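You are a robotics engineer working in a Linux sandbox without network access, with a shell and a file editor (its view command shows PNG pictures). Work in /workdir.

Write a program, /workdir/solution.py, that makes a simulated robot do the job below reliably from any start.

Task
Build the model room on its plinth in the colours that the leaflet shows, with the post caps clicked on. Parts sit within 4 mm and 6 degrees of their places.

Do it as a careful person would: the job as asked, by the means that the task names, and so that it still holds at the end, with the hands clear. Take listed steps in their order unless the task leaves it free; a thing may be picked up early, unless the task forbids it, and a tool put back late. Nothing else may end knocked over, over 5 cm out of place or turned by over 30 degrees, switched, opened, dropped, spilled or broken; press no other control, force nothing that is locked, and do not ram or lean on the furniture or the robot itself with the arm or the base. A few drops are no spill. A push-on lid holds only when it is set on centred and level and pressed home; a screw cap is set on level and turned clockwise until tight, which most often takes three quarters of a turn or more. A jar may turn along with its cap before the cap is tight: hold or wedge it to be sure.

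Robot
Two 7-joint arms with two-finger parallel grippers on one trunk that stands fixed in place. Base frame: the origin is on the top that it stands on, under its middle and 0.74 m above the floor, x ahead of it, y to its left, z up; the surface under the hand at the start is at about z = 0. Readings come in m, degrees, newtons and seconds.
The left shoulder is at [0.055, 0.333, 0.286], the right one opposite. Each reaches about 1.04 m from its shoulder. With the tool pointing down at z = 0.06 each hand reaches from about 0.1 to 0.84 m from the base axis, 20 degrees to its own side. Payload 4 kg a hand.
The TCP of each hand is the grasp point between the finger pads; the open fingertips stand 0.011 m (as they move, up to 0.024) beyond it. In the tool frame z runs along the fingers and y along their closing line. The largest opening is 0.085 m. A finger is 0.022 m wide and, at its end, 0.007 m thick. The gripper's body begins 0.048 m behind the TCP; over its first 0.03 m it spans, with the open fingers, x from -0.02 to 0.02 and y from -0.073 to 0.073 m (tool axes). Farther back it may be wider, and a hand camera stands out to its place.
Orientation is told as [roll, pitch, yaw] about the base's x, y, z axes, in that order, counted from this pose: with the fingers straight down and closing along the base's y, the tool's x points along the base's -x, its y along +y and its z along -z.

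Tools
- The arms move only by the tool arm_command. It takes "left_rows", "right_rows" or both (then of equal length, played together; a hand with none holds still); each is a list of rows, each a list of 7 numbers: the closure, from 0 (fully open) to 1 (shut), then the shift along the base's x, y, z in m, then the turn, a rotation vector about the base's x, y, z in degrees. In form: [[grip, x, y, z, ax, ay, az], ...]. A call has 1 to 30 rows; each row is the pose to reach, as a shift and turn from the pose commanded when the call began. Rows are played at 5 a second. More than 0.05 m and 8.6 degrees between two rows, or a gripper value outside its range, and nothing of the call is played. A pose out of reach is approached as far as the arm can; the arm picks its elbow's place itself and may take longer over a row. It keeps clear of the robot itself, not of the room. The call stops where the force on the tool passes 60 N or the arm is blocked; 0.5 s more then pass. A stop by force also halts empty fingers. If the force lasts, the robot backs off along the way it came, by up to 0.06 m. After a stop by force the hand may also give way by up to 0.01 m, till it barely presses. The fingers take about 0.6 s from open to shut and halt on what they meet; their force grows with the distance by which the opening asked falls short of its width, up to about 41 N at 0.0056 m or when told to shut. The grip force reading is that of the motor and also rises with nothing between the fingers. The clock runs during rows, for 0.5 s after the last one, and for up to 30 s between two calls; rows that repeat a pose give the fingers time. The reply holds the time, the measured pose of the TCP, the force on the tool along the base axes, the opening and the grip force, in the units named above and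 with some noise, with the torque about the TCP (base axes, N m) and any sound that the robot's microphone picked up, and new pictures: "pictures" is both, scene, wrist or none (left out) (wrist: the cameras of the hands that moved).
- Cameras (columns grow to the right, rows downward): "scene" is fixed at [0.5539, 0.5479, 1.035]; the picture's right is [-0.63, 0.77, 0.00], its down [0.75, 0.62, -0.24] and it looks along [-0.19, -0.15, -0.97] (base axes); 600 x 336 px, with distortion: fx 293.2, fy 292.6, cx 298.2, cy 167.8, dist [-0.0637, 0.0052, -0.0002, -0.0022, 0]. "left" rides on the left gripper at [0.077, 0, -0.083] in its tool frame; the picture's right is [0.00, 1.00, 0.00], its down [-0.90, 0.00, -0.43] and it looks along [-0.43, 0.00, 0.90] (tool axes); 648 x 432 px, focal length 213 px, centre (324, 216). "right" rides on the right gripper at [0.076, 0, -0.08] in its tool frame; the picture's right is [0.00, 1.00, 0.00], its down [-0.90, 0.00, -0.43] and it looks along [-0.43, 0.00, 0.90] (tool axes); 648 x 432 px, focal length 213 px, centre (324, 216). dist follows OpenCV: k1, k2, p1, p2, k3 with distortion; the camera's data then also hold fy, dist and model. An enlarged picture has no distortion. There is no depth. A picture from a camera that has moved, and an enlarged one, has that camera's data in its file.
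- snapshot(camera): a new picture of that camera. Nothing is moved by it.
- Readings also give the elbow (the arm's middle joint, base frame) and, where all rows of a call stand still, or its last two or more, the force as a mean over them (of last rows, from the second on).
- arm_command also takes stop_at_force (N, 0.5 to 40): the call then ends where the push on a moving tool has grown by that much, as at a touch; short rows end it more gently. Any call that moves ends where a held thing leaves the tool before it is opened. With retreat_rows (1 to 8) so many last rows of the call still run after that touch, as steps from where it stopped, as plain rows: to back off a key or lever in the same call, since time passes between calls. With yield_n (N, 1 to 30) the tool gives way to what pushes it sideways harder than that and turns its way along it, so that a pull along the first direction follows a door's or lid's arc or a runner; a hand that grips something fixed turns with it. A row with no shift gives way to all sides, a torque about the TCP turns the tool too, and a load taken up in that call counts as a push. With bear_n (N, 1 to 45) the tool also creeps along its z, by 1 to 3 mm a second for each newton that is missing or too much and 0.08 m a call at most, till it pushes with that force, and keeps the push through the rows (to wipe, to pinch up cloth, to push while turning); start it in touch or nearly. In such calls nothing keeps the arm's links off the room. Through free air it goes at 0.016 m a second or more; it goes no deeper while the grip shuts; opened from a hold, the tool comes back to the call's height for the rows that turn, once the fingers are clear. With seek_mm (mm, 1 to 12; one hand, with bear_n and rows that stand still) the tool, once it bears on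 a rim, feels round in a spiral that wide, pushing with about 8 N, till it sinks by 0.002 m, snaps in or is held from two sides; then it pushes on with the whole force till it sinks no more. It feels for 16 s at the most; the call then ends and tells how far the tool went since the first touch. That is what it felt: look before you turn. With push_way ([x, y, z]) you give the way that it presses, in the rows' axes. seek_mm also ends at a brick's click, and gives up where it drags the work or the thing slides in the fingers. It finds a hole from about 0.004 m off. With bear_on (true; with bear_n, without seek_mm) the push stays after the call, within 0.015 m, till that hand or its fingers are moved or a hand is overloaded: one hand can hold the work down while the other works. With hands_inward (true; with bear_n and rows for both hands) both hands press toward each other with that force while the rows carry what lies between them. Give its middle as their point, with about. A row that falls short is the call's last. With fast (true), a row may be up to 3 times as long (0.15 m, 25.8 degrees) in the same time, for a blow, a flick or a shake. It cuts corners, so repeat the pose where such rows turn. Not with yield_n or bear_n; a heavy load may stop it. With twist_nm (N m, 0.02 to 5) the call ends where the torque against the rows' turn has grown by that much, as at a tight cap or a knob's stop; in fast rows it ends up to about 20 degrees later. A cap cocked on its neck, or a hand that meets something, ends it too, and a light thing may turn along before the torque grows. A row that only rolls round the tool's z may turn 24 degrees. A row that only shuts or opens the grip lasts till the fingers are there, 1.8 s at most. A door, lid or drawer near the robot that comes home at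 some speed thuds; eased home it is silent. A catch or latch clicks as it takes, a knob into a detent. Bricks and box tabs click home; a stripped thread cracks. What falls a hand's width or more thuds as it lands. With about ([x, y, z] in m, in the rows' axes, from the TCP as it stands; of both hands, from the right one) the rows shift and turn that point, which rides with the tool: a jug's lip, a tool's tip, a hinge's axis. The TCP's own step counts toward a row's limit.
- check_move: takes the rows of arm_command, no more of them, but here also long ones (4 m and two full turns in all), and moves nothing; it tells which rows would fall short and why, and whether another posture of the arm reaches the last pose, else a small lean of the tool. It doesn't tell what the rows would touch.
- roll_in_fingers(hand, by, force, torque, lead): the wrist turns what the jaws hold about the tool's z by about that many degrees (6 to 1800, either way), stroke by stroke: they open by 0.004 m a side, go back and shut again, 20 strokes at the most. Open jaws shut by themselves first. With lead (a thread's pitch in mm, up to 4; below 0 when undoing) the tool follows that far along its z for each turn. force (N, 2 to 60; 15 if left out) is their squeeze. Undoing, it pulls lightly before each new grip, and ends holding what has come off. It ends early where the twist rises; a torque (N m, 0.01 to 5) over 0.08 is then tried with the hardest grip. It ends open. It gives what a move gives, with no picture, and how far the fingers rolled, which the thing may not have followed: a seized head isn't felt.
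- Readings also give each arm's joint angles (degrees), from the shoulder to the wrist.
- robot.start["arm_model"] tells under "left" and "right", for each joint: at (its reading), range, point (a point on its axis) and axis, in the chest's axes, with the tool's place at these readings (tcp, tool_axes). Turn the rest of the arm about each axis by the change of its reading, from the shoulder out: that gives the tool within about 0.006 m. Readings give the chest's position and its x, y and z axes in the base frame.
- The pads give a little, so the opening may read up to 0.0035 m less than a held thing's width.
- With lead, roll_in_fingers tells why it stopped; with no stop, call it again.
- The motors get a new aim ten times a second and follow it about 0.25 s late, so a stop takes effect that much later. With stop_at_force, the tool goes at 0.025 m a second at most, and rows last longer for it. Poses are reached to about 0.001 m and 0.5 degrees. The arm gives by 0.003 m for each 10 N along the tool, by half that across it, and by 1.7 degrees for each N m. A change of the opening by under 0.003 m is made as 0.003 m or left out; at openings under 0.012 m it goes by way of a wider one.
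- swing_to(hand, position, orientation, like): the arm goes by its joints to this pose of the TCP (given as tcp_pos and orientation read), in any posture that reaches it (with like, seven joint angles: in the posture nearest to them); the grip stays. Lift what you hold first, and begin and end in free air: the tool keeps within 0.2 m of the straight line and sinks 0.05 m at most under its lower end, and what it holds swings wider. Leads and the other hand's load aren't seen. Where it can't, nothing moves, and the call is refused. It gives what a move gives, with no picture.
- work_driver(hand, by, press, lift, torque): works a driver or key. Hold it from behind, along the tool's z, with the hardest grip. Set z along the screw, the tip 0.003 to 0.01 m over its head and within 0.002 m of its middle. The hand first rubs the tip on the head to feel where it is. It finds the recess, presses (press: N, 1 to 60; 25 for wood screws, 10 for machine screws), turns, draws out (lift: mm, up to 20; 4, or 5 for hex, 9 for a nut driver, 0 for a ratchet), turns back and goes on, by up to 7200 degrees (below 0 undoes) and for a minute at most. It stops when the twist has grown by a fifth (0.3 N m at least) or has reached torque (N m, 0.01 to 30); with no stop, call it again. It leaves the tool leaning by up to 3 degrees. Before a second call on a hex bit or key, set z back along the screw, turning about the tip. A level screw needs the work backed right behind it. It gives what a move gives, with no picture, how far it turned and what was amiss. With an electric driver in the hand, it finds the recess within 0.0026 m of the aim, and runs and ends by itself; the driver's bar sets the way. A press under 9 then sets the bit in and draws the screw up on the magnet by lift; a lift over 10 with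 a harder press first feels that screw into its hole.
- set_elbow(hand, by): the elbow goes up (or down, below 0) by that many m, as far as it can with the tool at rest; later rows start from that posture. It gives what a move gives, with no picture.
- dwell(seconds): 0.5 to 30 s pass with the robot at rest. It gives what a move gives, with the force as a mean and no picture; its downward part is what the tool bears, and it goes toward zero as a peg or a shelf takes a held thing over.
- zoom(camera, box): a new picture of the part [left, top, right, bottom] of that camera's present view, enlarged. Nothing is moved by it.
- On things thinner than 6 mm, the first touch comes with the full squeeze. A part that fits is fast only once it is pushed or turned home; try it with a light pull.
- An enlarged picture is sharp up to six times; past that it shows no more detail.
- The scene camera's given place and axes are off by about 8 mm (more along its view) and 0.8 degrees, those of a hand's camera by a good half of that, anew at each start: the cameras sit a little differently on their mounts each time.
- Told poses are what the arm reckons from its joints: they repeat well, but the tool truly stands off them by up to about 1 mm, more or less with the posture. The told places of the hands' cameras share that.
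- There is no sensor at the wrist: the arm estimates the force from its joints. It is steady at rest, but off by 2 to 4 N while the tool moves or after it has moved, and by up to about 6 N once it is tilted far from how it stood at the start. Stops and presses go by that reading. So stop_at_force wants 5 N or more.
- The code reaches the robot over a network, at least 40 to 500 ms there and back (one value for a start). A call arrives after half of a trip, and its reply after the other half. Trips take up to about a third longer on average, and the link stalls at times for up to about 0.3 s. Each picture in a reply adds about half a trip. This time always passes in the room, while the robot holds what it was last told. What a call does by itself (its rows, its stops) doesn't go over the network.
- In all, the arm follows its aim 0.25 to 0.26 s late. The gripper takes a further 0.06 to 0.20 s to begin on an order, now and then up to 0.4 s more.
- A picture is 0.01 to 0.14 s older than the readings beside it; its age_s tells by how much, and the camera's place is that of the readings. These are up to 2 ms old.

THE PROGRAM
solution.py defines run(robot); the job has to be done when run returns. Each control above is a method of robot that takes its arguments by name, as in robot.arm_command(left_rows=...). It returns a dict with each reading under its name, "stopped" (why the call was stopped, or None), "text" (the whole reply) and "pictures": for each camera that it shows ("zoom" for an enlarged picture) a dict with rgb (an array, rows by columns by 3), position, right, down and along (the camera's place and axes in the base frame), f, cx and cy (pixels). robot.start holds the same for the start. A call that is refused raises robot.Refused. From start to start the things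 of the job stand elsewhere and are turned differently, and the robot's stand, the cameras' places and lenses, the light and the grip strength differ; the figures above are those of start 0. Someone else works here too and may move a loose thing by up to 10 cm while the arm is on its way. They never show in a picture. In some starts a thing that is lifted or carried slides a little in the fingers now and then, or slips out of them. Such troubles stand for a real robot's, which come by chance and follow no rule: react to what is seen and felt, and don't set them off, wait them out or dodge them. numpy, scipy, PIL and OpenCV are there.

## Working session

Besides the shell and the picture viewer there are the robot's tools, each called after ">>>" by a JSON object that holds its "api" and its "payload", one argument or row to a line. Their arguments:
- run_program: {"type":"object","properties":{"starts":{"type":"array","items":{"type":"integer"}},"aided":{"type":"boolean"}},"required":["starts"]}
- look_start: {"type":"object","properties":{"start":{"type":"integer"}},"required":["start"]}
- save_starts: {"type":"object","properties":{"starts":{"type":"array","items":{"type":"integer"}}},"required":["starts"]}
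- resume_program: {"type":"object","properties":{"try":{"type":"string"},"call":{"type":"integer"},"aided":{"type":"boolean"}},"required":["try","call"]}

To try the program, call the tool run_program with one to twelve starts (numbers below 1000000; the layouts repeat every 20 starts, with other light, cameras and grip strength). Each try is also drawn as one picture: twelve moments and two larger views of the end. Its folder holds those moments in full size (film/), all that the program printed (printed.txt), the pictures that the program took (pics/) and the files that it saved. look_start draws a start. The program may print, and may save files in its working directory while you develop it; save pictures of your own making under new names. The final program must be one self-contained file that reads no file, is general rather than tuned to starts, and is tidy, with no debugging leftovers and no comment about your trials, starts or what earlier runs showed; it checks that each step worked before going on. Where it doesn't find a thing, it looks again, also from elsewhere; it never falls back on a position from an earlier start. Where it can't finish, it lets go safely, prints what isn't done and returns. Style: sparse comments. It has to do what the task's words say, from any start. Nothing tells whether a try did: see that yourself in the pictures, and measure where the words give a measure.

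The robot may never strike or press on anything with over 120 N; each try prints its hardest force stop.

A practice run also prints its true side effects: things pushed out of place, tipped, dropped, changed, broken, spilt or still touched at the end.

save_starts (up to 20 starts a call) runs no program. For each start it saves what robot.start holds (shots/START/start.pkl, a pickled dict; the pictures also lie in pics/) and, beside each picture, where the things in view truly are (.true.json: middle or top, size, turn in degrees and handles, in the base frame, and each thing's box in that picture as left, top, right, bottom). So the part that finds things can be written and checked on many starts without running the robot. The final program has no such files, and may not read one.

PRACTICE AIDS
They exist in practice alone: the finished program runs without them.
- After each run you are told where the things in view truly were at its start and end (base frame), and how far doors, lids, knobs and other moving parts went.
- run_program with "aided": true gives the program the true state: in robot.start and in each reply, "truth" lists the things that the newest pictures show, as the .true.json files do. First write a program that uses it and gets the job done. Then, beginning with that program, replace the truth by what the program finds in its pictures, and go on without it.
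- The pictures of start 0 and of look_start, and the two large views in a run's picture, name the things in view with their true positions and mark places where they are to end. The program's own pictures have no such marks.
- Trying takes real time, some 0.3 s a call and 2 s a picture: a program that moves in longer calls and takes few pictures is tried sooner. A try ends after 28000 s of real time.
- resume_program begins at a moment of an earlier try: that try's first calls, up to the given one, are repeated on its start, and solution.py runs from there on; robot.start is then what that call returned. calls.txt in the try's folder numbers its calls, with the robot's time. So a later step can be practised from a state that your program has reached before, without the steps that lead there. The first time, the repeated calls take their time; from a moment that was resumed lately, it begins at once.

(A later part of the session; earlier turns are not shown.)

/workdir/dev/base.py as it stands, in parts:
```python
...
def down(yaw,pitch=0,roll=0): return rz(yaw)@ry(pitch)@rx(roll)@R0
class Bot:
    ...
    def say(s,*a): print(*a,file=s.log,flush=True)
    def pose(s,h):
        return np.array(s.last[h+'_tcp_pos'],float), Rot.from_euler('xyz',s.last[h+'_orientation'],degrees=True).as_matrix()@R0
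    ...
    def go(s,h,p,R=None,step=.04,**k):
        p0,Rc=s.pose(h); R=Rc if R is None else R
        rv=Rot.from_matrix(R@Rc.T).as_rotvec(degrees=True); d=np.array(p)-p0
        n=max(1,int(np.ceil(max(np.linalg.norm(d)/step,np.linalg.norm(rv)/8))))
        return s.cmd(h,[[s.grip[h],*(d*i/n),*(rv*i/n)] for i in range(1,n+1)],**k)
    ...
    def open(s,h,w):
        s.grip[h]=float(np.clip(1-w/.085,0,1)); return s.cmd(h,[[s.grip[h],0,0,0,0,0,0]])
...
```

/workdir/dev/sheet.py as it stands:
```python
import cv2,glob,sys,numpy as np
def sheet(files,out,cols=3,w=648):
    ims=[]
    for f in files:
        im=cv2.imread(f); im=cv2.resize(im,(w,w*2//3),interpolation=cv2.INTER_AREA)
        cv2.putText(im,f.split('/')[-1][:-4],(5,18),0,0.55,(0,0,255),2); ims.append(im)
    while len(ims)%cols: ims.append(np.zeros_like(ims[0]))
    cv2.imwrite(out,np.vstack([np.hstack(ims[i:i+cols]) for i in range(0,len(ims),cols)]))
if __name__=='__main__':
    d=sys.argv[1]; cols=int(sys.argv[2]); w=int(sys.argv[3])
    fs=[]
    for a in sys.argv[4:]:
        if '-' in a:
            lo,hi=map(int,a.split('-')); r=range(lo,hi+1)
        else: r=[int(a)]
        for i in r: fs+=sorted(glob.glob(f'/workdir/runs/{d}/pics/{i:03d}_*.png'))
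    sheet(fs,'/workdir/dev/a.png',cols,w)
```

>>> {"api": "run_program", "payload": {
  "starts": [4]
}}

```text
start 4: the program ran to its end; ended at 95 s after 56 calls; force stops 0; side effects: model cap is still touched; picture: runs/007_start4/film.png
truly, at the start (base frame, m): model plinth middle [0.366, 0.36, 0.011], turned -138.0 degrees; grooved post middle [0.28, 0.536, 0.085], turned 90.0 degrees; grooved post middle [0.28, 0.59, 0.085], turned 90.0 degrees; grooved post middle [0.28, 0.644, 0.085], turned 90.0 degrees; green dado panel middle [0.403, 0.077, 0.029], turned 85.0 degrees; blue dado panel middle [0.447, 0.073, 0.029], turned 85.0 degrees; dado rail middle [0.395, 0.59, 0.015], turned 90.0 degrees; dado rail middle [0.44, 0.59, 0.015], turned 90.0 degrees; yellow window wall middle [0.272, 0.088, 0.042], turned 85.0 degrees; pink clock wall middle [0.359, 0.08, 0.042], turned 85.0 degrees; post cap middle [0.34, 0.534, 0.017], turned 90.0 degrees; post cap middle [0.34, 0.59, 0.017], turned 90.0 degrees; post cap middle [0.34, 0.646, 0.017], turned 90.0 degrees; grey window wall middle [0.316, 0.084, 0.042], turned 85.0 degrees; wall panel rack middle [0.359, 0.08, 0.01], turned 85.0 degrees; post rack middle [0.355, 0.59, 0.014], turned 90.0 degrees
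truly, at the end (base frame, m): model plinth middle [0.366, 0.36, 0.011], turned -138.0 degrees; grooved post middle [0.28, 0.536, 0.085], turned 90.0 degrees; grooved post middle [0.28, 0.59, 0.085], turned 90.0 degrees; grooved post middle [0.28, 0.643, 0.085], turned 90.0 degrees; green dado panel middle [0.403, 0.077, 0.029], turned 85.0 degrees; blue dado panel middle [0.447, 0.073, 0.029], turned 85.0 degrees; dado rail middle [0.395, 0.59, 0.015], turned 90.0 degrees; dado rail middle [0.44, 0.589, 0.015], turned 90.0 degrees; yellow window wall middle [0.272, 0.088, 0.042], turned 85.0 degrees; pink clock wall middle [0.359, 0.08, 0.042], turned 85.0 degrees; post cap middle [0.34, 0.534, 0.017], turned 90.0 degrees; post cap middle [0.34, 0.59, 0.017], turned 90.0 degrees; post cap middle [0.421, 0.086, 0.34], turned -180.0 degrees; grey window wall middle [0.316, 0.084, 0.042], turned 85.0 degrees; wall panel rack middle [0.359, 0.08, 0.01], turned 85.0 degrees; pump barrel middle [0.19, -0.1, 0.048], turned 90.0 degrees
```

```bash
cd /workdir; cut -c1-200 runs/007_start4/log.txt; ls runs/007_start4/pics | grep png | tr '\n' ' '; python3 dev/sheet.py 007_start4 3 600 1-99
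```

```text
arrive [-0.6  0.2 -0.1] [ 0.2 -0.  -0.1] [4.7, 15.8, -9.6, 109.7, 3.4, 54.7, -75.9] [1.0, 2.3, -0.8]
dwell [-0.7  0.2 -0.2] [ 0.1 -0.  -0. ] [4.7, 15.8, -9.6, 109.8, 3.3, 54.6, -76.0] [1.0, 2.4, -0.7]
dwell [-0.7  0.2 -0.2] [ 0.1 -0.  -0. ] [4.7, 15.8, -9.6, 109.8, 3.3, 54.6, -76.0] [1.0, 2.3, -0.8]
zero [-0.7  0.2 -0.2] [ 0.1 -0.  -0. ] [4.7, 15.8, -9.6, 109.8, 3.3, 54.6, -76.0] [1.2, 2.3, -0.8]
zero [-0.7  0.2 -0.2] [ 0.1 -0.  -0. ] [4.7, 15.8, -9.6, 109.8, 3.3, 54.6, -76.0] [1.0, 2.2, -1.0]
x+.3 [-0.2  0.4 -0.2] [ 0.1 -0.  -0. ] [4.7, 15.9, -9.6, 109.6, 3.4, 54.7, -75.9] [-0.5, -0.2, 0.0]
x+.3 [-0.5  0.4 -0.2] [ 0.1 -0.  -0. ] [4.7, 15.9, -9.6, 109.6, 3.4, 54.7, -75.9] [-0.5, -0.3, 0.0]
x+.3 [-0.8  0.4 -0.2] [ 0.1 -0.  -0. ] [4.7, 15.9, -9.6, 109.6, 3.4, 54.7, -75.9] [-0.5, -0.4, 0.1]
x+.3 [-0.2  0.4 -0.3] [ 0.1 -0.  -0. ] [4.7, 16.0, -9.6, 109.5, 3.4, 54.7, -75.9] [0.8, -0.1, -1.1]
x+.3 [-0.5  0.3 -0.2] [ 0.1 -0.  -0. ] [4.7, 16.0, -9.6, 109.5, 3.4, 54.7, -75.9] [0.8, 0.1, -1.0]
x+.3 [-0.8  0.3 -0.2] [ 0.1 -0.  -0. ] [4.7, 16.0, -9.6, 109.5, 3.4, 54.7, -75.9] [0.8, 0.2, -1.0]
x-.6 [-0.2  0.3 -0.2] [ 0.1 -0.  -0. ] [4.7, 16.0, -9.6, 109.5, 3.4, 54.7, -75.9] [0.8, 0.1, -1.1]
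x-.6 [-0.6  0.1 -0.4] [ 0.1 -0.  -0. ] [4.7, 15.9, -9.6, 109.7, 3.4, 54.6, -75.9] [0.1, -1.3, -0.7]
x-.6 [ 0.   0.1 -0.3] [ 0.1 -0.  -0. ] [4.7, 15.9, -9.6, 109.7, 3.4, 54.6, -75.9] [-0.4, -1.3, -0.6]
down3 [0.1 0.4 0.5] [ 0.1 -0.  -0. ] [4.8, 16.1, -9.6, 109.9, 3.4, 54.2, -76.0] [2.2, -1.1, 0.9]
down3 [-0.7  0.1  0.1] [ 0.1 -0.  -0. ] [4.8, 16.3, -9.5, 110.3, 3.5, 53.6, -76.1] [0.2, 1.5, 1.2]
down3 [-1.1  0.2  0. ] [ 0.1 -0.  -0. ] [4.9, 16.6, -9.5, 110.7, 3.5, 53.0, -76.1] [0.4, -0.7, 1.3]
down3 [-0.5  0.2  0.6] [ 0.1 -0.  -0. ] [4.9, 16.8, -9.4, 110.9, 3.6, 52.5, -76.2] [1.4, -2.8, 1.2]
down3 [-0.6  0.2  0.5] [ 0.1 -0.  -0. ] [5.0, 17.1, -9.4, 111.2, 3.6, 52.0, -76.2] [-0.7, -0.8, 2.2]
down3 [-0.9  0.3  0.4] [ 0.1 -0.  -0. ] [5.0, 17.4, -9.4, 111.5, 3.7, 51.4, -76.3] [-0.8, -2.1, -0.3]
down3 [-0.4  0.1 -0.3] [ 0.1 -0.  -0. ] [5.1, 17.7, -9.3, 111.8, 3.8, 50.7, -76.4] [0.5, -2.2, 1.1]
down3 [-0.3  0.  -0.1] [ 0.1 -0.  -0. ] [5.1, 18.0, -9.3, 112.1, 3.9, 50.1, -76.5] [0.8, -0.9, 1.1]
up [-0.4  0.5  0.3] [ 0.2 -0.1  0.1] [4.9, 15.8, -9.3, 109.7, 3.3, 54.6, -75.8] [2.1, -0.6, -1.9]
down24 [-0.1  0.1  0.4] [ 0.1 -0.  -0. ] [3.3, 18.2, -11.6, 111.9, 4.8, 50.3, -77.4] [-0.4, 0.3, 2.3]
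up [-0.9  0.2  0.3] [ 0.  -0.1 -0. ] [3.0, 15.9, -11.7, 109.8, 4.0, 54.6, -76.7] [0.2, -0.4, -1.7]
down24 [-0.7  0.5  0.3] [ 0.1 -0.  -0. ] [3.5, 18.1, -11.3, 112.0, 4.7, 50.3, -77.3] [1.2, -0.5, 0.6]
up [-0.7 -0.4  0.2] [ 0.  -0.1  0.1] [3.4, 15.9, -11.4, 109.7, 4.0, 54.7, -76.7] [0.6, -0.5, -1.2]
down24 [-0.5  0.4  0.3] [ 0.1 -0.  -0. ] [3.7, 18.1, -11.0, 111.9, 4.6, 50.4, -77.1] [-0.7, -1.2, 0.9]
up [-0.9  0.6  0.6] [ 0.  -0.1  0.1] [3.5, 15.8, -11.1, 109.8, 3.8, 54.7, -76.5] [0.4, -0.9, 0.2]
slow24 [-0.1 -0.1  0.4] [ 0.1 -0.  -0. ] [4.0, 18.1, -10.7, 111.9, 4.5, 50.3, -77.1] [-0.3, -0.2, 0.7]
up [-0.4 -0.2  0.1] [ 0.  -0.1  0.1] [3.8, 15.9, -10.8, 109.7, 3.8, 54.6, -76.5] [1.7, -0.7, -0.8]
slow24 [-0.1  0.5 -0.1] [ 0.1 -0.  -0. ] [4.2, 18.1, -10.4, 112.0, 4.4, 50.2, -76.9] [-0.4, -0.3, 0.6]
 56.0 [0.3398, 0.6454, 0.2496] [-0.1, -0.1, 99.9] F [0.5, -1.5, 1.0] w 0.0355 0.2 q [-64.8, 20.2, -22.3, 94.5, 8.2, 66.8, 120.7]
 64.7 [0.4002, 0.6458, 0.2505] [-0.1, 0.3, -0.2] F [-0.3, -1.5, -1.0] w 0.0355 0.1 q [-19.7, 26.1, 35.3, 87.5, -15.4, 71.5, -122.6]
 69.8 [0.3403, 0.647, 0.2505] [-0.3, 25.0, 179.7] F [1.0, -3.1, -1.9] w 0.0355 0.1 q [-74.5, 12.0, -11.5, 110.4, -26.5, 49.2, 79.7]
low 80.3 [0.3401, 0.6455, 0.0337] [0.3, -25.0, -179.9] F [2.3, -0.6, 5.9] w 0.0355 0.1 q [-35.7, 49.6, 3.5, 91.3, 14.3, 60.1, 28.8]
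cap 81.3 [0.3404, 0.647, 0.0345] [0.0, -24.9, 179.8] F [1.0, 2.4, 5.2] w 0.024 30.1 q [-35.6, 49.5, 3.5, 91.4, 14.6, 59.8, 28.9]
cap up 82.8 [0.3449, 0.6438, 0.0568] [0.2, -25.0, 179.6] F [-0.6, 1.8, -0.8] w 0.024 29.9 q [-35.3, 47.4, 3.2, 90.4, 14.2, 63.1, 29.5]
 88.0 [0.4197, 0.1599, 0.349] [-0.2, -25.0, -89.7] F [1.6, 1.9, -2.0] w 0.024 29.7 q [17.3, 7.5, 13.0, 96.1, -27.4, 76.3, -88.1]
 92.3 [0.421, 0.0004, 0.2895] [-0.1, -50.3, 90.1] F [-1.3, -0.4, 2.0] w 0.0853 0.1 q [-20.8, 87.8, -127.5, 110.2, 77.2, 73.7, 175.4]
 94.5 [0.4202, 0.1007, 0.3501] [0.5, -80.2, -90.2] F [5.6, -2.1, -1.8] w 0.024 30.0 q [-4.3, 26.7, 10.3, 119.2, -76.2, 93.0, -32.3]
000_left.png 000_right.png 000_scene.png 059_left.png 060_zoom.png 061_zoom.png 066_right.png 067_zoom.png 070_right.png 071_zoom.png 
```

View /workdir/dev/a.png

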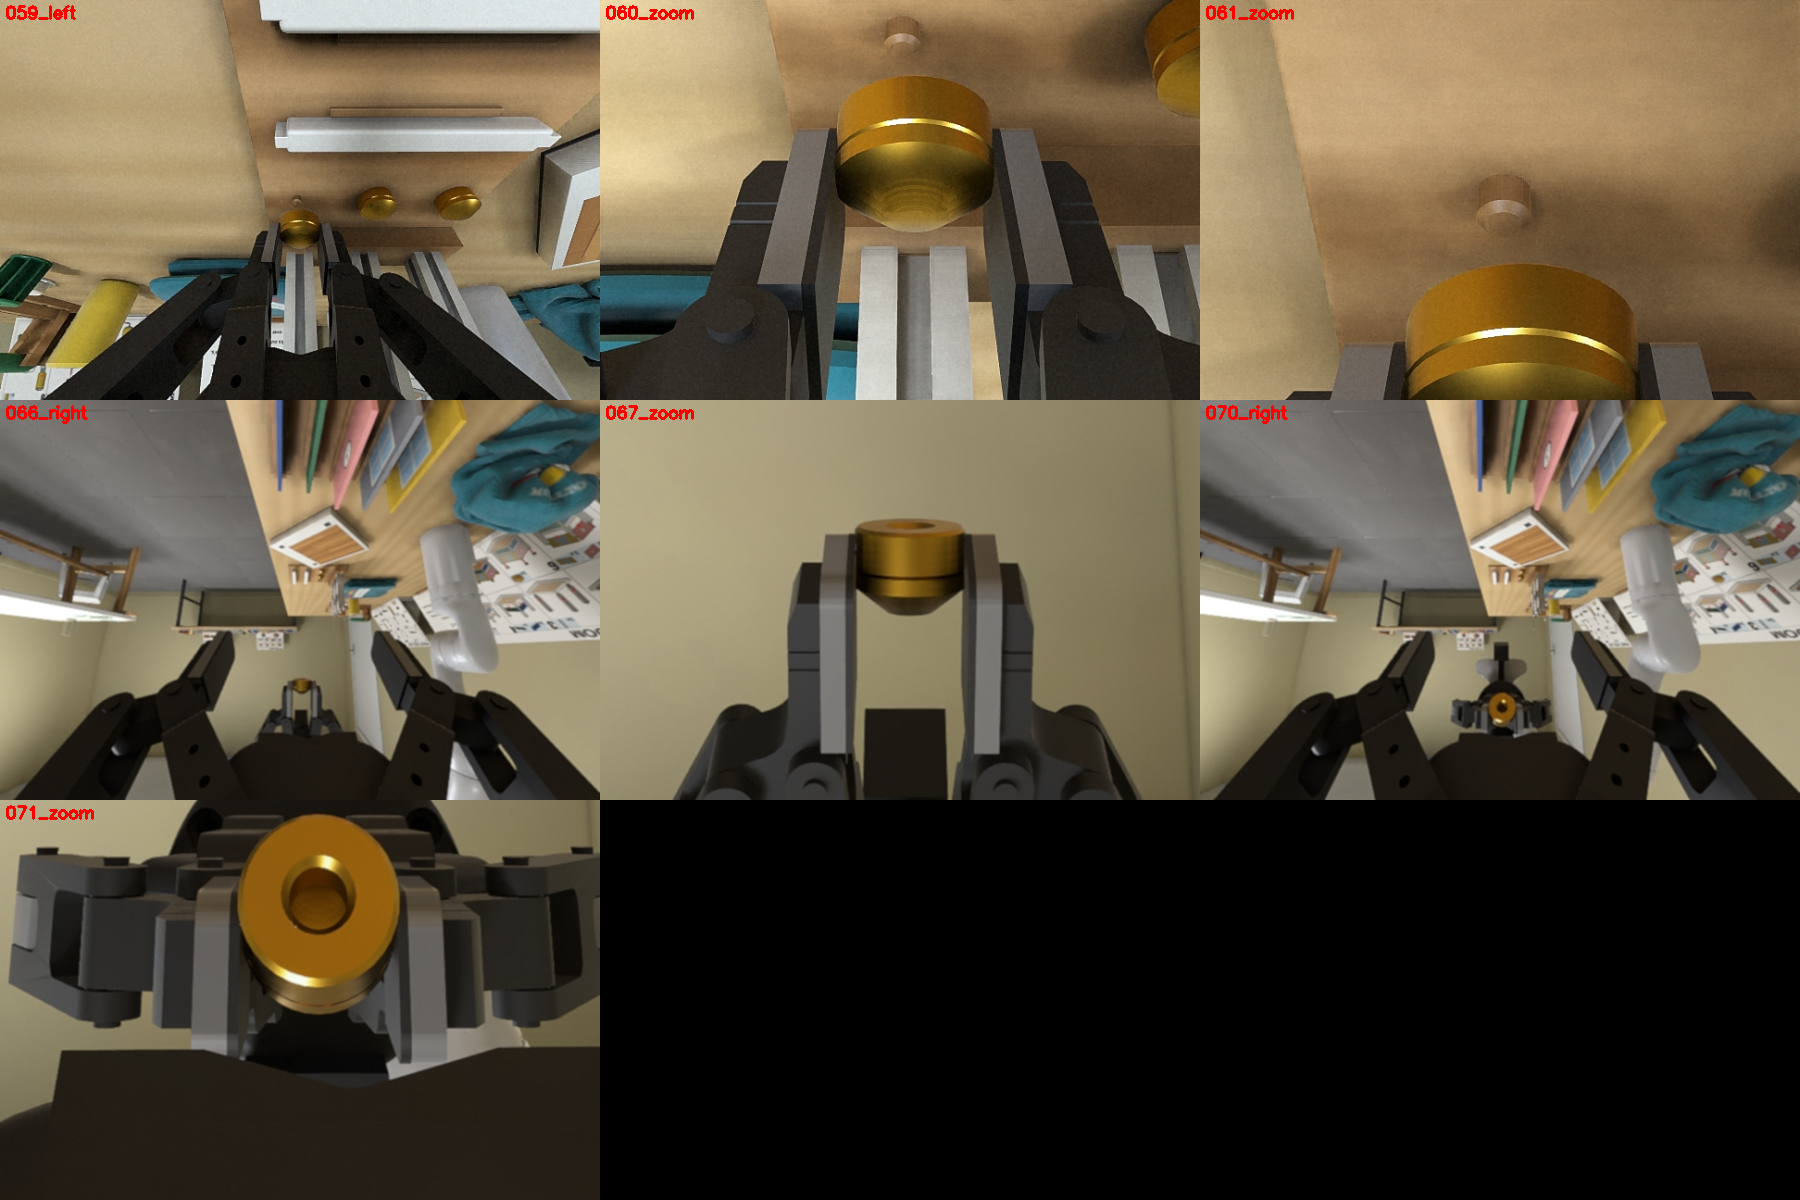

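```bash
cd /workdir
cat dev/base.py > solution.py; cat >> solution.py <<'E'
def run(robot):
    b=Bot(robot); h='left'
    def tr(name):
        return [t for t in b.last['truth'] if t['name']==name]
    base={}
    def note(tag,name=None):
        for t in b.last.get('truth',[]):
            if t['name'] in('model plinth','pink clock wall','green dado panel','dado rail','post cap','grooved post'):
                k=t['name']; c=np.array(t['centre'])
                if k!=name and base.get(k) is not None and min(np.linalg.norm(c-x) for x in base[k])>.004:
                    b.say('   MOVED',tag,b.last['time'],k,c,t['yaw'],t['tilt']); base[k].append(c)
        if name:
            p,R=b.pose(h); t=min(tr(name),key=lambda t:np.linalg.norm(t['centre']-p),default=None)
            if t: b.say(tag,b.last['time'],np.round(R.T@(t['centre']-p)*1e3),'dyaw',round((t['yaw']-b.last['left_orientation'][2]+90)%180-90),'tilt',t['tilt'],'w',b.last['left_grip_width'],b.last['left_grip_force'],[l for l in b.last['text'].split('\n') if 'sound' in l or 'heard' in l])
    for t in robot.start['truth']: base.setdefault(t['name'],[]).append(np.array(t['centre']))
    b.go('right',[.36,-.3,.33],down(0,0)); note('park')
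    for name,dz in (('grooved post',.062),('green dado panel',.03),('pink clock wall',.04)):
        t=max(tr(name),key=lambda t:t['centre'][1]); c=np.array(t['centre'])
        yaw=(t['yaw']+180)%180-180
        b.go(h,[*b.pose(h)[0][:2],.33]); b.go(h,[c[0],c[1],.33],down(-90)); note('over')
        b.open(h,.04 if 'post' in name else .022); b.go(h,c+[0,0,dz+.06],down(yaw)); 
        b.last=robot.snapshot(camera='left'); note('hover')
        t=min(tr(name),key=lambda t:np.linalg.norm(t['centre']-c)); c=np.array(t['centre']); yaw=(t['yaw']+180)%180-180
        b.go(h,c+[0,0,dz+.06],down(yaw))
        b.go(h,c+[0,0,dz],stop_at_force=10); b.open(h,0); note(name,name)
        p0=b.pose(h)[0]
        b.go(h,c+[0,0,dz+.03],step=.01); note('lift',name)
        b.go(h,[c[0],c[1],.33]); note('up',name)
        for k in range(2):
            b.go(h,[.4,.35,.33],down(yaw-30)); note('carry',name)
            b.go(h,[.4,.35,.22]); note('down',name)
            b.go(h,[.4,.35,.33]); note('up',name)
            b.go(h,[c[0],c[1],.33],down(yaw)); note('back',name)
        b.last=robot.snapshot(camera='left'); note('snap',name)
        b.go(h,p0+[0,0,.03]); b.go(h,p0,stop_at_force=8); b.open(h,.04 if 'post' in name else .022); note('put',name)
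    b.go(h,[c[0],c[1],.3])
E
```

```text
(no output)
```

>>> {"api": "run_program", "payload": {
  "starts": [23,24,27,28,29,32,42,45],
  "aided": true
}}

```text
start 23: the program crashed; ended at 11 s after 6 calls; force stops 0; side effects: none; picture: runs/008_start23/film.png
truly, at the start (base frame, m): model plinth middle [0.355, 0.353, 0.011], turned 29.0 degrees; grooved post middle [0.28, 0.536, 0.085], turned 90.0 degrees; grooved post middle [0.28, 0.59, 0.085], turned 90.0 degrees; grooved post middle [0.28, 0.644, 0.085], turned 90.0 degrees; green dado panel middle [0.4, 0.077, 0.029], turned 105.0 degrees; blue dado panel middle [0.442, 0.088, 0.029], turned 105.0 degrees; dado rail middle [0.395, 0.59, 0.015], turned 90.0 degrees; dado rail middle [0.44, 0.59, 0.015], turned 90.0 degrees; yellow window wall middle [0.273, 0.042, 0.042], turned 105.0 degrees; pink clock wall middle [0.358, 0.065, 0.042], turned 105.0 degrees; post cap middle [0.34, 0.534, 0.017], turned 90.0 degrees; post cap middle [0.354, 0.58, 0.017], turned 71.0 degrees; post cap middle [0.357, 0.629, 0.017], turned -132.0 degrees; grey window wall middle [0.315, 0.054, 0.042], turned 105.0 degrees; wall panel rack middle [0.358, 0.065, 0.01], turned 105.0 degrees; pump barrel middle [0.19, -0.1, 0.048], turned 90.0 degrees
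truly, at the end (base frame, m): model plinth middle [0.355, 0.353, 0.011], turned 29.0 degrees; grooved post middle [0.28, 0.536, 0.085], turned 90.0 degrees; grooved post middle [0.28, 0.59, 0.085], turned 90.0 degrees; grooved post middle [0.28, 0.644, 0.085], turned 90.0 degrees; green dado panel middle [0.4, 0.077, 0.029], turned 105.0 degrees; blue dado panel middle [0.442, 0.088, 0.029], turned 105.0 degrees; dado rail middle [0.395, 0.59, 0.015], turned 90.0 degrees; dado rail middle [0.44, 0.59, 0.015], turned 90.0 degrees; yellow window wall middle [0.273, 0.042, 0.042], turned 105.0 degrees; pink clock wall middle [0.358, 0.065, 0.042], turned 105.0 degrees; post cap middle [0.34, 0.534, 0.017], turned 90.0 degrees; post cap middle [0.354, 0.58, 0.017], turned 71.0 degrees; post cap middle [0.357, 0.629, 0.017], turned -132.0 degrees; post rack middle [0.355, 0.59, 0.014], turned 90.0 degrees; folded teal t-shirt middle [0.12, 0.725, 0.031], turned 91.0 degrees; folded teal t-shirt middle [0.11, 0.721, 0.01], turned 89.0 degrees
Traceback (most recent call last):
  File "solution.py", line 61, in run
    b.go(h,c+[0,0,dz+.06],down(yaw))
    ~~~~^^^^^^^^^^^^^^^^^^^^^^^^^^^^
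  File "solution.py", line 20, in go
    p0,Rc=s.pose(h); R=Rc if R is None else R
          ~~~~~~^^^
  File "solution.py", line 13, in pose
    return np.array(s.last[h+'_tcp_pos'],float), Rot.from_euler('xyz',s.last[h+'_orientation'],degrees=True).as_matrix()@R0
                    ~~~~~~^^^^^^^^^^^^^^
KeyError: 'left_tcp_pos'

start 24: the program crashed; ended at 10 s after 6 calls; force stops 0; side effects: none; picture: runs/008_start24/film.png
truly, at the start (base frame, m): model plinth middle [0.366, 0.36, 0.011], turned -138.0 degrees; grooved post middle [0.28, 0.536, 0.085], turned 90.0 degrees; grooved post middle [0.28, 0.59, 0.085], turned 90.0 degrees; grooved post middle [0.28, 0.644, 0.085], turned 90.0 degrees; green dado panel middle [0.403, 0.077, 0.029], turned 85.0 degrees; blue dado panel middle [0.447, 0.073, 0.029], turned 85.0 degrees; dado rail middle [0.395, 0.59, 0.015], turned 90.0 degrees; dado rail middle [0.44, 0.59, 0.015], turned 90.0 degrees; yellow window wall middle [0.272, 0.088, 0.042], turned 85.0 degrees; pink clock wall middle [0.359, 0.08, 0.042], turned 85.0 degrees; post cap middle [0.34, 0.534, 0.017], turned 90.0 degrees; post cap middle [0.34, 0.59, 0.017], turned 90.0 degrees; post cap middle [0.34, 0.646, 0.017], turned 90.0 degrees; grey window wall middle [0.316, 0.084, 0.042], turned 85.0 degrees; wall panel rack middle [0.359, 0.08, 0.01], turned 85.0 degrees; pump barrel middle [0.19, -0.1, 0.048], turned 90.0 degrees
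truly, at the end (base frame, m): model plinth middle [0.366, 0.36, 0.011], turned -138.0 degrees; grooved post middle [0.28, 0.536, 0.085], turned 90.0 degrees; grooved post middle [0.28, 0.59, 0.085], turned 90.0 degrees; grooved post middle [0.28, 0.644, 0.085], turned 90.0 degrees; green dado panel middle [0.403, 0.077, 0.029], turned 85.0 degrees; blue dado panel middle [0.447, 0.073, 0.029], turned 85.0 degrees; dado rail middle [0.395, 0.59, 0.015], turned 90.0 degrees; dado rail middle [0.44, 0.59, 0.015], turned 90.0 degrees; yellow window wall middle [0.272, 0.088, 0.042], turned 85.0 degrees; pink clock wall middle [0.359, 0.08, 0.042], turned 85.0 degrees; post cap middle [0.34, 0.534, 0.017], turned 90.0 degrees; post cap middle [0.34, 0.59, 0.017], turned 90.0 degrees; post cap middle [0.34, 0.646, 0.017], turned 90.0 degrees; post rack middle [0.355, 0.59, 0.014], turned 90.0 degrees; folded teal t-shirt middle [0.12, 0.725, 0.031], turned 91.0 degrees; folded teal t-shirt middle [0.11, 0.721, 0.01], turned 89.0 degrees
Traceback (most recent call last):
  File "solution.py", line 61, in run
    b.go(h,c+[0,0,dz+.06],down(yaw))
    ~~~~^^^^^^^^^^^^^^^^^^^^^^^^^^^^
  File "solution.py", line 20, in go
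    p0,Rc=s.pose(h); R=Rc if R is None else R
          ~~~~~~^^^
  File "solution.py", line 13, in pose
    return np.array(s.last[h+'_tcp_pos'],float), Rot.from_euler('xyz',s.last[h+'_orientation'],degrees=True).as_matrix()@R0
                    ~~~~~~^^^^^^^^^^^^^^
KeyError: 'left_tcp_pos'

start 27: the program crashed; ended at 11 s after 6 calls; force stops 0; side effects: none; picture: runs/008_start27/film.png
truly, at the start (base frame, m): model plinth middle [0.365, 0.381, 0.011], turned 86.0 degrees; grooved post middle [0.28, 0.536, 0.085], turned 90.0 degrees; grooved post middle [0.28, 0.59, 0.085], turned 90.0 degrees; grooved post middle [0.28, 0.644, 0.085], turned 90.0 degrees; green dado panel middle [0.413, 0.134, 0.029], turned 84.0 degrees; blue dado panel middle [0.457, 0.129, 0.029], turned 84.0 degrees; dado rail middle [0.395, 0.59, 0.015], turned 90.0 degrees; dado rail middle [0.44, 0.59, 0.015], turned 90.0 degrees; yellow window wall middle [0.282, 0.147, 0.042], turned 84.0 degrees; pink clock wall middle [0.37, 0.138, 0.042], turned 84.0 degrees; post cap middle [0.34, 0.534, 0.017], turned 90.0 degrees; post cap middle [0.331, 0.605, 0.017], turned -87.0 degrees; post cap middle [0.348, 0.659, 0.017], turned 4.0 degrees; grey window wall middle [0.326, 0.143, 0.042], turned 84.0 degrees; wall panel rack middle [0.37, 0.138, 0.01], turned 84.0 degrees; pump barrel middle [0.19, -0.1, 0.048], turned 90.0 degrees
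truly, at the end (base frame, m): model plinth middle [0.365, 0.381, 0.011], turned 86.0 degrees; grooved post middle [0.28, 0.536, 0.085], turned 90.0 degrees; grooved post middle [0.28, 0.59, 0.085], turned 90.0 degrees; grooved post middle [0.28, 0.644, 0.085], turned 90.0 degrees; green dado panel middle [0.413, 0.134, 0.029], turned 84.0 degrees; blue dado panel middle [0.457, 0.129, 0.029], turned 84.0 degrees; dado rail middle [0.395, 0.59, 0.015], turned 90.0 degrees; dado rail middle [0.44, 0.59, 0.015], turned 90.0 degrees; yellow window wall middle [0.282, 0.147, 0.042], turned 84.0 degrees; pink clock wall middle [0.37, 0.138, 0.042], turned 84.0 degrees; post cap middle [0.34, 0.534, 0.017], turned 90.0 degrees; post cap middle [0.331, 0.605, 0.017], turned -87.0 degrees; post cap middle [0.348, 0.659, 0.017], turned 4.0 degrees; post rack middle [0.355, 0.59, 0.014], turned 90.0 degrees; folded teal t-shirt middle [0.12, 0.725, 0.031], turned 91.0 degrees; folded teal t-shirt middle [0.11, 0.721, 0.01], turned 89.0 degrees
Traceback (most recent call last):
  File "solution.py", line 61, in run
    b.go(h,c+[0,0,dz+.06],down(yaw))
    ~~~~^^^^^^^^^^^^^^^^^^^^^^^^^^^^
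  File "solution.py", line 20, in go
    p0,Rc=s.pose(h); R=Rc if R is None else R
          ~~~~~~^^^
  File "solution.py", line 13, in pose
    return np.array(s.last[h+'_tcp_pos'],float), Rot.from_euler('xyz',s.last[h+'_orientation'],degrees=True).as_matrix()@R0
                    ~~~~~~^^^^^^^^^^^^^^
KeyError: 'left_tcp_pos'

start 28: the program crashed; ended at 10 s after 6 calls; force stops 0; side effects: none; picture: runs/008_start28/film.png
truly, at the start (base frame, m): model plinth middle [0.345, 0.358, 0.011], turned -119.0 degrees; grooved post middle [0.28, 0.536, 0.085], turned 90.0 degrees; grooved post middle [0.28, 0.59, 0.085], turned 90.0 degrees; grooved post middle [0.28, 0.644, 0.085], turned 90.0 degrees; green dado panel middle [0.377, 0.083, 0.029], turned 99.0 degrees; blue dado panel middle [0.42, 0.09, 0.029], turned 99.0 degrees; dado rail middle [0.395, 0.59, 0.015], turned 90.0 degrees; dado rail middle [0.44, 0.59, 0.015], turned 90.0 degrees; yellow window wall middle [0.246, 0.061, 0.042], turned 99.0 degrees; pink clock wall middle [0.333, 0.075, 0.042], turned 99.0 degrees; post cap middle [0.354, 0.55, 0.017], turned -11.0 degrees; post cap middle [0.34, 0.59, 0.017], turned 90.0 degrees; post cap middle [0.335, 0.684, 0.009], turned -44.0 degrees; post rack middle [0.355, 0.59, 0.014], turned 90.0 degrees; grey window wall middle [0.29, 0.068, 0.042], turned 99.0 degrees; wall panel rack middle [0.333, 0.075, 0.01], turned 99.0 degrees
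truly, at the end (base frame, m): model plinth middle [0.345, 0.358, 0.011], turned -119.0 degrees; grooved post middle [0.28, 0.536, 0.085], turned 90.0 degrees; grooved post middle [0.28, 0.59, 0.085], turned 90.0 degrees; grooved post middle [0.28, 0.644, 0.085], turned 90.0 degrees; green dado panel middle [0.377, 0.083, 0.029], turned 99.0 degrees; blue dado panel middle [0.42, 0.09, 0.029], turned 99.0 degrees; dado rail middle [0.395, 0.59, 0.015], turned 90.0 degrees; dado rail middle [0.44, 0.59, 0.015], turned 90.0 degrees; yellow window wall middle [0.246, 0.061, 0.042], turned 99.0 degrees; pink clock wall middle [0.333, 0.075, 0.042], turned 99.0 degrees; post cap middle [0.354, 0.55, 0.017], turned -11.0 degrees; post cap middle [0.34, 0.59, 0.017], turned 90.0 degrees; post cap middle [0.335, 0.684, 0.009], turned -44.0 degrees; post rack middle [0.355, 0.59, 0.014], turned 90.0 degrees; folded teal t-shirt middle [0.12, 0.725, 0.031], turned 91.0 degrees; folded teal t-shirt middle [0.11, 0.721, 0.01], turned 89.0 degrees
Traceback (most recent call last):
  File "solution.py", line 61, in run
    b.go(h,c+[0,0,dz+.06],down(yaw))
    ~~~~^^^^^^^^^^^^^^^^^^^^^^^^^^^^
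  File "solution.py", line 20, in go
    p0,Rc=s.pose(h); R=Rc if R is None else R
          ~~~~~~^^^
  File "solution.py", line 13, in pose
    return np.array(s.last[h+'_tcp_pos'],float), Rot.from_euler('xyz',s.last[h+'_orientation'],degrees=True).as_matrix()@R0
                    ~~~~~~^^^^^^^^^^^^^^
KeyError: 'left_tcp_pos'

start 29: the program crashed; ended at 10 s after 6 calls; force stops 0; side effects: none; picture: runs/008_start29/film.png
truly, at the start (base frame, m): model plinth middle [0.328, 0.334, 0.011], turned 167.0 degrees; grooved post middle [0.28, 0.536, 0.085], turned 90.0 degrees; grooved post middle [0.28, 0.59, 0.085], turned 90.0 degrees; grooved post middle [0.28, 0.644, 0.085], turned 90.0 degrees; green dado panel middle [0.405, 0.056, 0.029], turned 80.0 degrees; blue dado panel middle [0.449, 0.048, 0.029], turned 80.0 degrees; dado rail middle [0.395, 0.59, 0.015], turned 90.0 degrees; dado rail middle [0.44, 0.59, 0.015], turned 90.0 degrees; yellow window wall middle [0.275, 0.079, 0.042], turned 80.0 degrees; pink clock wall middle [0.362, 0.064, 0.042], turned 80.0 degrees; post cap middle [0.331, 0.716, 0.009], turned -48.0 degrees; post cap middle [0.389, 0.741, 0.009], turned -179.0 degrees; post cap middle [0.351, 0.625, 0.017], turned 14.0 degrees; folded teal t-shirt middle [0.12, 0.725, 0.031], turned 91.0 degrees; roller sleeve middle [0.125, 0.925, 0.051], turned 90.0 degrees; folded teal t-shirt middle [0.11, 0.721, 0.01], turned 89.0 degrees
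truly, at the end (base frame, m): model plinth middle [0.328, 0.334, 0.011], turned 167.0 degrees; grooved post middle [0.28, 0.536, 0.085], turned 90.0 degrees; grooved post middle [0.28, 0.59, 0.085], turned 90.0 degrees; grooved post middle [0.28, 0.644, 0.085], turned 90.0 degrees; green dado panel middle [0.405, 0.056, 0.029], turned 80.0 degrees; blue dado panel middle [0.449, 0.048, 0.029], turned 80.0 degrees; dado rail middle [0.395, 0.59, 0.015], turned 90.0 degrees; dado rail middle [0.44, 0.59, 0.015], turned 90.0 degrees; yellow window wall middle [0.275, 0.079, 0.042], turned 80.0 degrees; pink clock wall middle [0.362, 0.064, 0.042], turned 80.0 degrees; post cap middle [0.331, 0.716, 0.009], turned -48.0 degrees; post cap middle [0.389, 0.741, 0.009], turned -179.0 degrees; post cap middle [0.351, 0.625, 0.017], turned 14.0 degrees; post rack middle [0.355, 0.59, 0.014], turned 90.0 degrees; folded teal t-shirt middle [0.12, 0.725, 0.031], turned 91.0 degrees; folded teal t-shirt middle [0.11, 0.721, 0.01], turned 89.0 degrees
Traceback (most recent call last):
  File "solution.py", line 61, in run
    b.go(h,c+[0,0,dz+.06],down(yaw))
    ~~~~^^^^^^^^^^^^^^^^^^^^^^^^^^^^
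  File "solution.py", line 20, in go
    p0,Rc=s.pose(h); R=Rc if R is None else R
          ~~~~~~^^^
  File "solution.py", line 13, in pose
    return np.array(s.last[h+'_tcp_pos'],float), Rot.from_euler('xyz',s.last[h+'_orientation'],degrees=True).as_matrix()@R0
                    ~~~~~~^^^^^^^^^^^^^^
KeyError: 'left_tcp_pos'

start 32: the program crashed; ended at 11 s after 6 calls; force stops 0; side effects: none; picture: runs/008_start32/film.png
truly, at the start (base frame, m): model plinth middle [0.33, 0.376, 0.011], turned 90.0 degrees; grooved post middle [0.28, 0.536, 0.085], turned 90.0 degrees; grooved post middle [0.28, 0.59, 0.085], turned 90.0 degrees; grooved post middle [0.28, 0.644, 0.085], turned 90.0 degrees; green dado panel middle [0.362, 0.08, 0.029], turned 58.0 degrees; blue dado panel middle [0.399, 0.056, 0.029], turned 58.0 degrees; dado rail middle [0.395, 0.59, 0.015], turned 90.0 degrees; dado rail middle [0.458, 0.514, 0.015], turned 83.0 degrees; yellow window wall middle [0.249, 0.149, 0.042], turned 58.0 degrees; pink clock wall middle [0.324, 0.103, 0.042], turned 58.0 degrees; post cap middle [0.34, 0.534, 0.017], turned 90.0 degrees; post cap middle [0.34, 0.59, 0.017], turned 90.0 degrees; post cap middle [0.237, 0.57, 0.009], turned 110.0 degrees; grey window wall middle [0.287, 0.126, 0.042], turned 58.0 degrees; wall panel rack middle [0.324, 0.103, 0.01], turned 58.0 degrees; folded teal t-shirt middle [0.12, 0.725, 0.031], turned 91.0 degrees
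truly, at the end (base frame, m): model plinth middle [0.33, 0.376, 0.011], turned 90.0 degrees; grooved post middle [0.28, 0.536, 0.085], turned 90.0 degrees; grooved post middle [0.28, 0.59, 0.085], turned 90.0 degrees; grooved post middle [0.28, 0.644, 0.085], turned 90.0 degrees; green dado panel middle [0.362, 0.08, 0.029], turned 58.0 degrees; blue dado panel middle [0.399, 0.056, 0.029], turned 58.0 degrees; dado rail middle [0.395, 0.59, 0.015], turned 90.0 degrees; dado rail middle [0.458, 0.514, 0.015], turned 83.0 degrees; yellow window wall middle [0.249, 0.149, 0.042], turned 58.0 degrees; pink clock wall middle [0.324, 0.103, 0.042], turned 58.0 degrees; post cap middle [0.34, 0.534, 0.017], turned 90.0 degrees; post cap middle [0.34, 0.59, 0.017], turned 90.0 degrees; post cap middle [0.237, 0.57, 0.009], turned 110.0 degrees; post rack middle [0.355, 0.59, 0.014], turned 90.0 degrees; folded teal t-shirt middle [0.12, 0.725, 0.031], turned 91.0 degrees; folded teal t-shirt middle [0.11, 0.721, 0.01], turned 89.0 degrees
Traceback (most recent call last):
  File "solution.py", line 61, in run
    b.go(h,c+[0,0,dz+.06],down(yaw))
    ~~~~^^^^^^^^^^^^^^^^^^^^^^^^^^^^
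  File "solution.py", line 20, in go
    p0,Rc=s.pose(h); R=Rc if R is None else R
          ~~~~~~^^^
  File "solution.py", line 13, in pose
    return np.array(s.last[h+'_tcp_pos'],float), Rot.from_euler('xyz',s.last[h+'_orientation'],degrees=True).as_matrix()@R0
                    ~~~~~~^^^^^^^^^^^^^^
KeyError: 'left_tcp_pos'

start 42: the program crashed; ended at 12 s after 6 calls; force stops 0; side effects: none; picture: runs/008_start42/film.png
truly, at the start (base frame, m): model plinth middle [0.367, 0.347, 0.011], turned 12.0 degrees; grooved post middle [0.28, 0.536, 0.085], turned 90.0 degrees; grooved post middle [0.28, 0.59, 0.085], turned 90.0 degrees; grooved post middle [0.28, 0.644, 0.085], turned 90.0 degrees; green dado panel middle [0.414, 0.063, 0.029], turned 84.0 degrees; blue dado panel middle [0.457, 0.058, 0.029], turned 84.0 degrees; dado rail middle [0.395, 0.59, 0.015], turned 90.0 degrees; dado rail middle [0.485, 0.57, 0.006], turned 81.0 degrees; yellow window wall middle [0.282, 0.077, 0.042], turned 84.0 degrees; pink clock wall middle [0.37, 0.068, 0.042], turned 84.0 degrees; post cap middle [0.357, 0.519, 0.017], turned -91.0 degrees; post cap middle [0.34, 0.59, 0.017], turned 90.0 degrees; post cap middle [0.458, 0.684, 0.009], turned 87.0 degrees; grey window wall middle [0.326, 0.072, 0.042], turned 84.0 degrees; folded teal t-shirt middle [0.12, 0.725, 0.031], turned 91.0 degrees; wall panel rack middle [0.37, 0.068, 0.01], turned 84.0 degrees
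truly, at the end (base frame, m): model plinth middle [0.367, 0.347, 0.011], turned 12.0 degrees; grooved post middle [0.28, 0.536, 0.085], turned 90.0 degrees; grooved post middle [0.28, 0.59, 0.085], turned 90.0 degrees; grooved post middle [0.28, 0.644, 0.085], turned 90.0 degrees; green dado panel middle [0.414, 0.063, 0.029], turned 84.0 degrees; blue dado panel middle [0.457, 0.058, 0.029], turned 84.0 degrees; dado rail middle [0.395, 0.59, 0.015], turned 90.0 degrees; dado rail middle [0.485, 0.57, 0.006], turned 81.0 degrees; yellow window wall middle [0.282, 0.077, 0.042], turned 84.0 degrees; pink clock wall middle [0.37, 0.068, 0.042], turned 84.0 degrees; post cap middle [0.357, 0.519, 0.017], turned -91.0 degrees; post cap middle [0.34, 0.59, 0.017], turned 90.0 degrees; post cap middle [0.458, 0.684, 0.009], turned 87.0 degrees; post rack middle [0.355, 0.59, 0.014], turned 90.0 degrees; folded teal t-shirt middle [0.12, 0.725, 0.031], turned 91.0 degrees; folded teal t-shirt middle [0.11, 0.721, 0.01], turned 89.0 degrees
Traceback (most recent call last):
  File "solution.py", line 61, in run
    b.go(h,c+[0,0,dz+.06],down(yaw))
    ~~~~^^^^^^^^^^^^^^^^^^^^^^^^^^^^
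  File "solution.py", line 20, in go
    p0,Rc=s.pose(h); R=Rc if R is None else R
          ~~~~~~^^^
  File "solution.py", line 13, in pose
    return np.array(s.last[h+'_tcp_pos'],float), Rot.from_euler('xyz',s.last[h+'_orientation'],degrees=True).as_matrix()@R0
                    ~~~~~~^^^^^^^^^^^^^^
KeyError: 'left_tcp_pos'

start 45: the program crashed; ended at 12 s after 6 calls; force stops 0; side effects: none; picture: runs/008_start45/film.png
truly, at the start (base frame, m): model plinth middle [0.307, 0.333, 0.011], turned -178.0 degrees; grooved post middle [0.283, 0.544, 0.085], turned 85.0 degrees; grooved post middle [0.288, 0.598, 0.085], turned 85.0 degrees; grooved post middle [0.292, 0.652, 0.085], turned 85.0 degrees; green dado panel middle [0.365, 0.119, 0.029], turned 122.0 degrees; blue dado panel middle [0.403, 0.142, 0.029], turned 122.0 degrees; dado rail middle [0.402, 0.589, 0.015], turned 85.0 degrees; dado rail middle [0.447, 0.585, 0.015], turned 85.0 degrees; yellow window wall middle [0.253, 0.05, 0.042], turned 122.0 degrees; pink clock wall middle [0.328, 0.096, 0.042], turned 122.0 degrees; post cap middle [0.343, 0.537, 0.017], turned 85.0 degrees; post cap middle [0.348, 0.593, 0.017], turned 85.0 degrees; post cap middle [0.352, 0.649, 0.017], turned 85.0 degrees; folded teal t-shirt middle [0.12, 0.725, 0.031], turned 91.0 degrees; grey window wall middle [0.29, 0.073, 0.042], turned 122.0 degrees; roller sleeve middle [0.125, 0.925, 0.051], turned 90.0 degrees
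truly, at the end (base frame, m): model plinth middle [0.307, 0.333, 0.011], turned -178.0 degrees; grooved post middle [0.283, 0.544, 0.085], turned 85.0 degrees; grooved post middle [0.288, 0.598, 0.085], turned 85.0 degrees; grooved post middle [0.292, 0.652, 0.085], turned 85.0 degrees; green dado panel middle [0.365, 0.119, 0.029], turned 122.0 degrees; blue dado panel middle [0.403, 0.142, 0.029], turned 122.0 degrees; dado rail middle [0.402, 0.589, 0.015], turned 85.0 degrees; dado rail middle [0.447, 0.585, 0.015], turned 85.0 degrees; yellow window wall middle [0.253, 0.05, 0.042], turned 122.0 degrees; pink clock wall middle [0.328, 0.096, 0.042], turned 122.0 degrees; post cap middle [0.343, 0.537, 0.017], turned 85.0 degrees; post cap middle [0.348, 0.593, 0.017], turned 85.0 degrees; post cap middle [0.352, 0.649, 0.017], turned 85.0 degrees; post rack middle [0.363, 0.592, 0.014], turned 85.0 degrees; folded teal t-shirt middle [0.12, 0.725, 0.031], turned 91.0 degrees; folded teal t-shirt middle [0.11, 0.721, 0.01], turned 89.0 degrees
Traceback (most recent call last):
  File "solution.py", line 61, in run
    b.go(h,c+[0,0,dz+.06],down(yaw))
    ~~~~^^^^^^^^^^^^^^^^^^^^^^^^^^^^
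  File "solution.py", line 20, in go
    p0,Rc=s.pose(h); R=Rc if R is None else R
          ~~~~~~^^^
  File "solution.py", line 13, in pose
    return np.array(s.last[h+'_tcp_pos'],float), Rot.from_euler('xyz',s.last[h+'_orientation'],degrees=True).as_matrix()@R0
                    ~~~~~~^^^^^^^^^^^^^^
KeyError: 'left_tcp_pos'
```

```bash
cd /workdir
python3 - <<'E'
s=open('/workdir/solution.py').read()
s=s.replace("b.last=robot.snapshot(camera='left')","b.last={**b.last,**robot.snapshot(camera='left')}")
open('/workdir/solution.py','w').write(s)
E
```

```text
(no output)
```

>>> {"api": "run_program", "payload": {
  "starts": [23],
  "aided": true
}}

```text
start 23: the program ran to its end; ended at 131 s after 68 calls; force stops 0; side effects: none; picture: runs/009_start23/film.png
truly, at the start (base frame, m): model plinth middle [0.355, 0.353, 0.011], turned 29.0 degrees; grooved post middle [0.28, 0.536, 0.085], turned 90.0 degrees; grooved post middle [0.28, 0.59, 0.085], turned 90.0 degrees; grooved post middle [0.28, 0.644, 0.085], turned 90.0 degrees; green dado panel middle [0.4, 0.077, 0.029], turned 105.0 degrees; blue dado panel middle [0.442, 0.088, 0.029], turned 105.0 degrees; dado rail middle [0.395, 0.59, 0.015], turned 90.0 degrees; dado rail middle [0.44, 0.59, 0.015], turned 90.0 degrees; yellow window wall middle [0.273, 0.042, 0.042], turned 105.0 degrees; pink clock wall middle [0.358, 0.065, 0.042], turned 105.0 degrees; post cap middle [0.34, 0.534, 0.017], turned 90.0 degrees; post cap middle [0.354, 0.58, 0.017], turned 71.0 degrees; post cap middle [0.357, 0.629, 0.017], turned -132.0 degrees; grey window wall middle [0.315, 0.054, 0.042], turned 105.0 degrees; wall panel rack middle [0.358, 0.065, 0.01], turned 105.0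 degrees; pump barrel middle [0.19, -0.1, 0.048], turned 90.0 degrees
truly, at the end (base frame, m): model plinth middle [0.355, 0.353, 0.011], turned 29.0 degrees; grooved post middle [0.28, 0.536, 0.085], turned 90.0 degrees; grooved post middle [0.28, 0.59, 0.085], turned 90.0 degrees; grooved post middle [0.28, 0.644, 0.085], turned 90.0 degrees; green dado panel middle [0.4, 0.077, 0.029], turned 105.0 degrees; blue dado panel middle [0.443, 0.088, 0.029], turned 105.0 degrees; dado rail middle [0.395, 0.59, 0.015], turned 90.0 degrees; dado rail middle [0.44, 0.59, 0.015], turned 90.0 degrees; yellow window wall middle [0.273, 0.042, 0.042], turned 105.0 degrees; pink clock wall middle [0.358, 0.065, 0.042], turned 105.0 degrees; post cap middle [0.34, 0.534, 0.017], turned 90.0 degrees; post cap middle [0.354, 0.58, 0.017], turned 71.0 degrees; post cap middle [0.357, 0.629, 0.017], turned -132.0 degrees; grey window wall middle [0.315, 0.054, 0.042], turned 105.0 degrees; wall panel rack middle [0.358, 0.065, 0.01], turned 105.0 degrees; dose collar middle [0.23, -0.255, 0.007], turned 90.0 degrees
```

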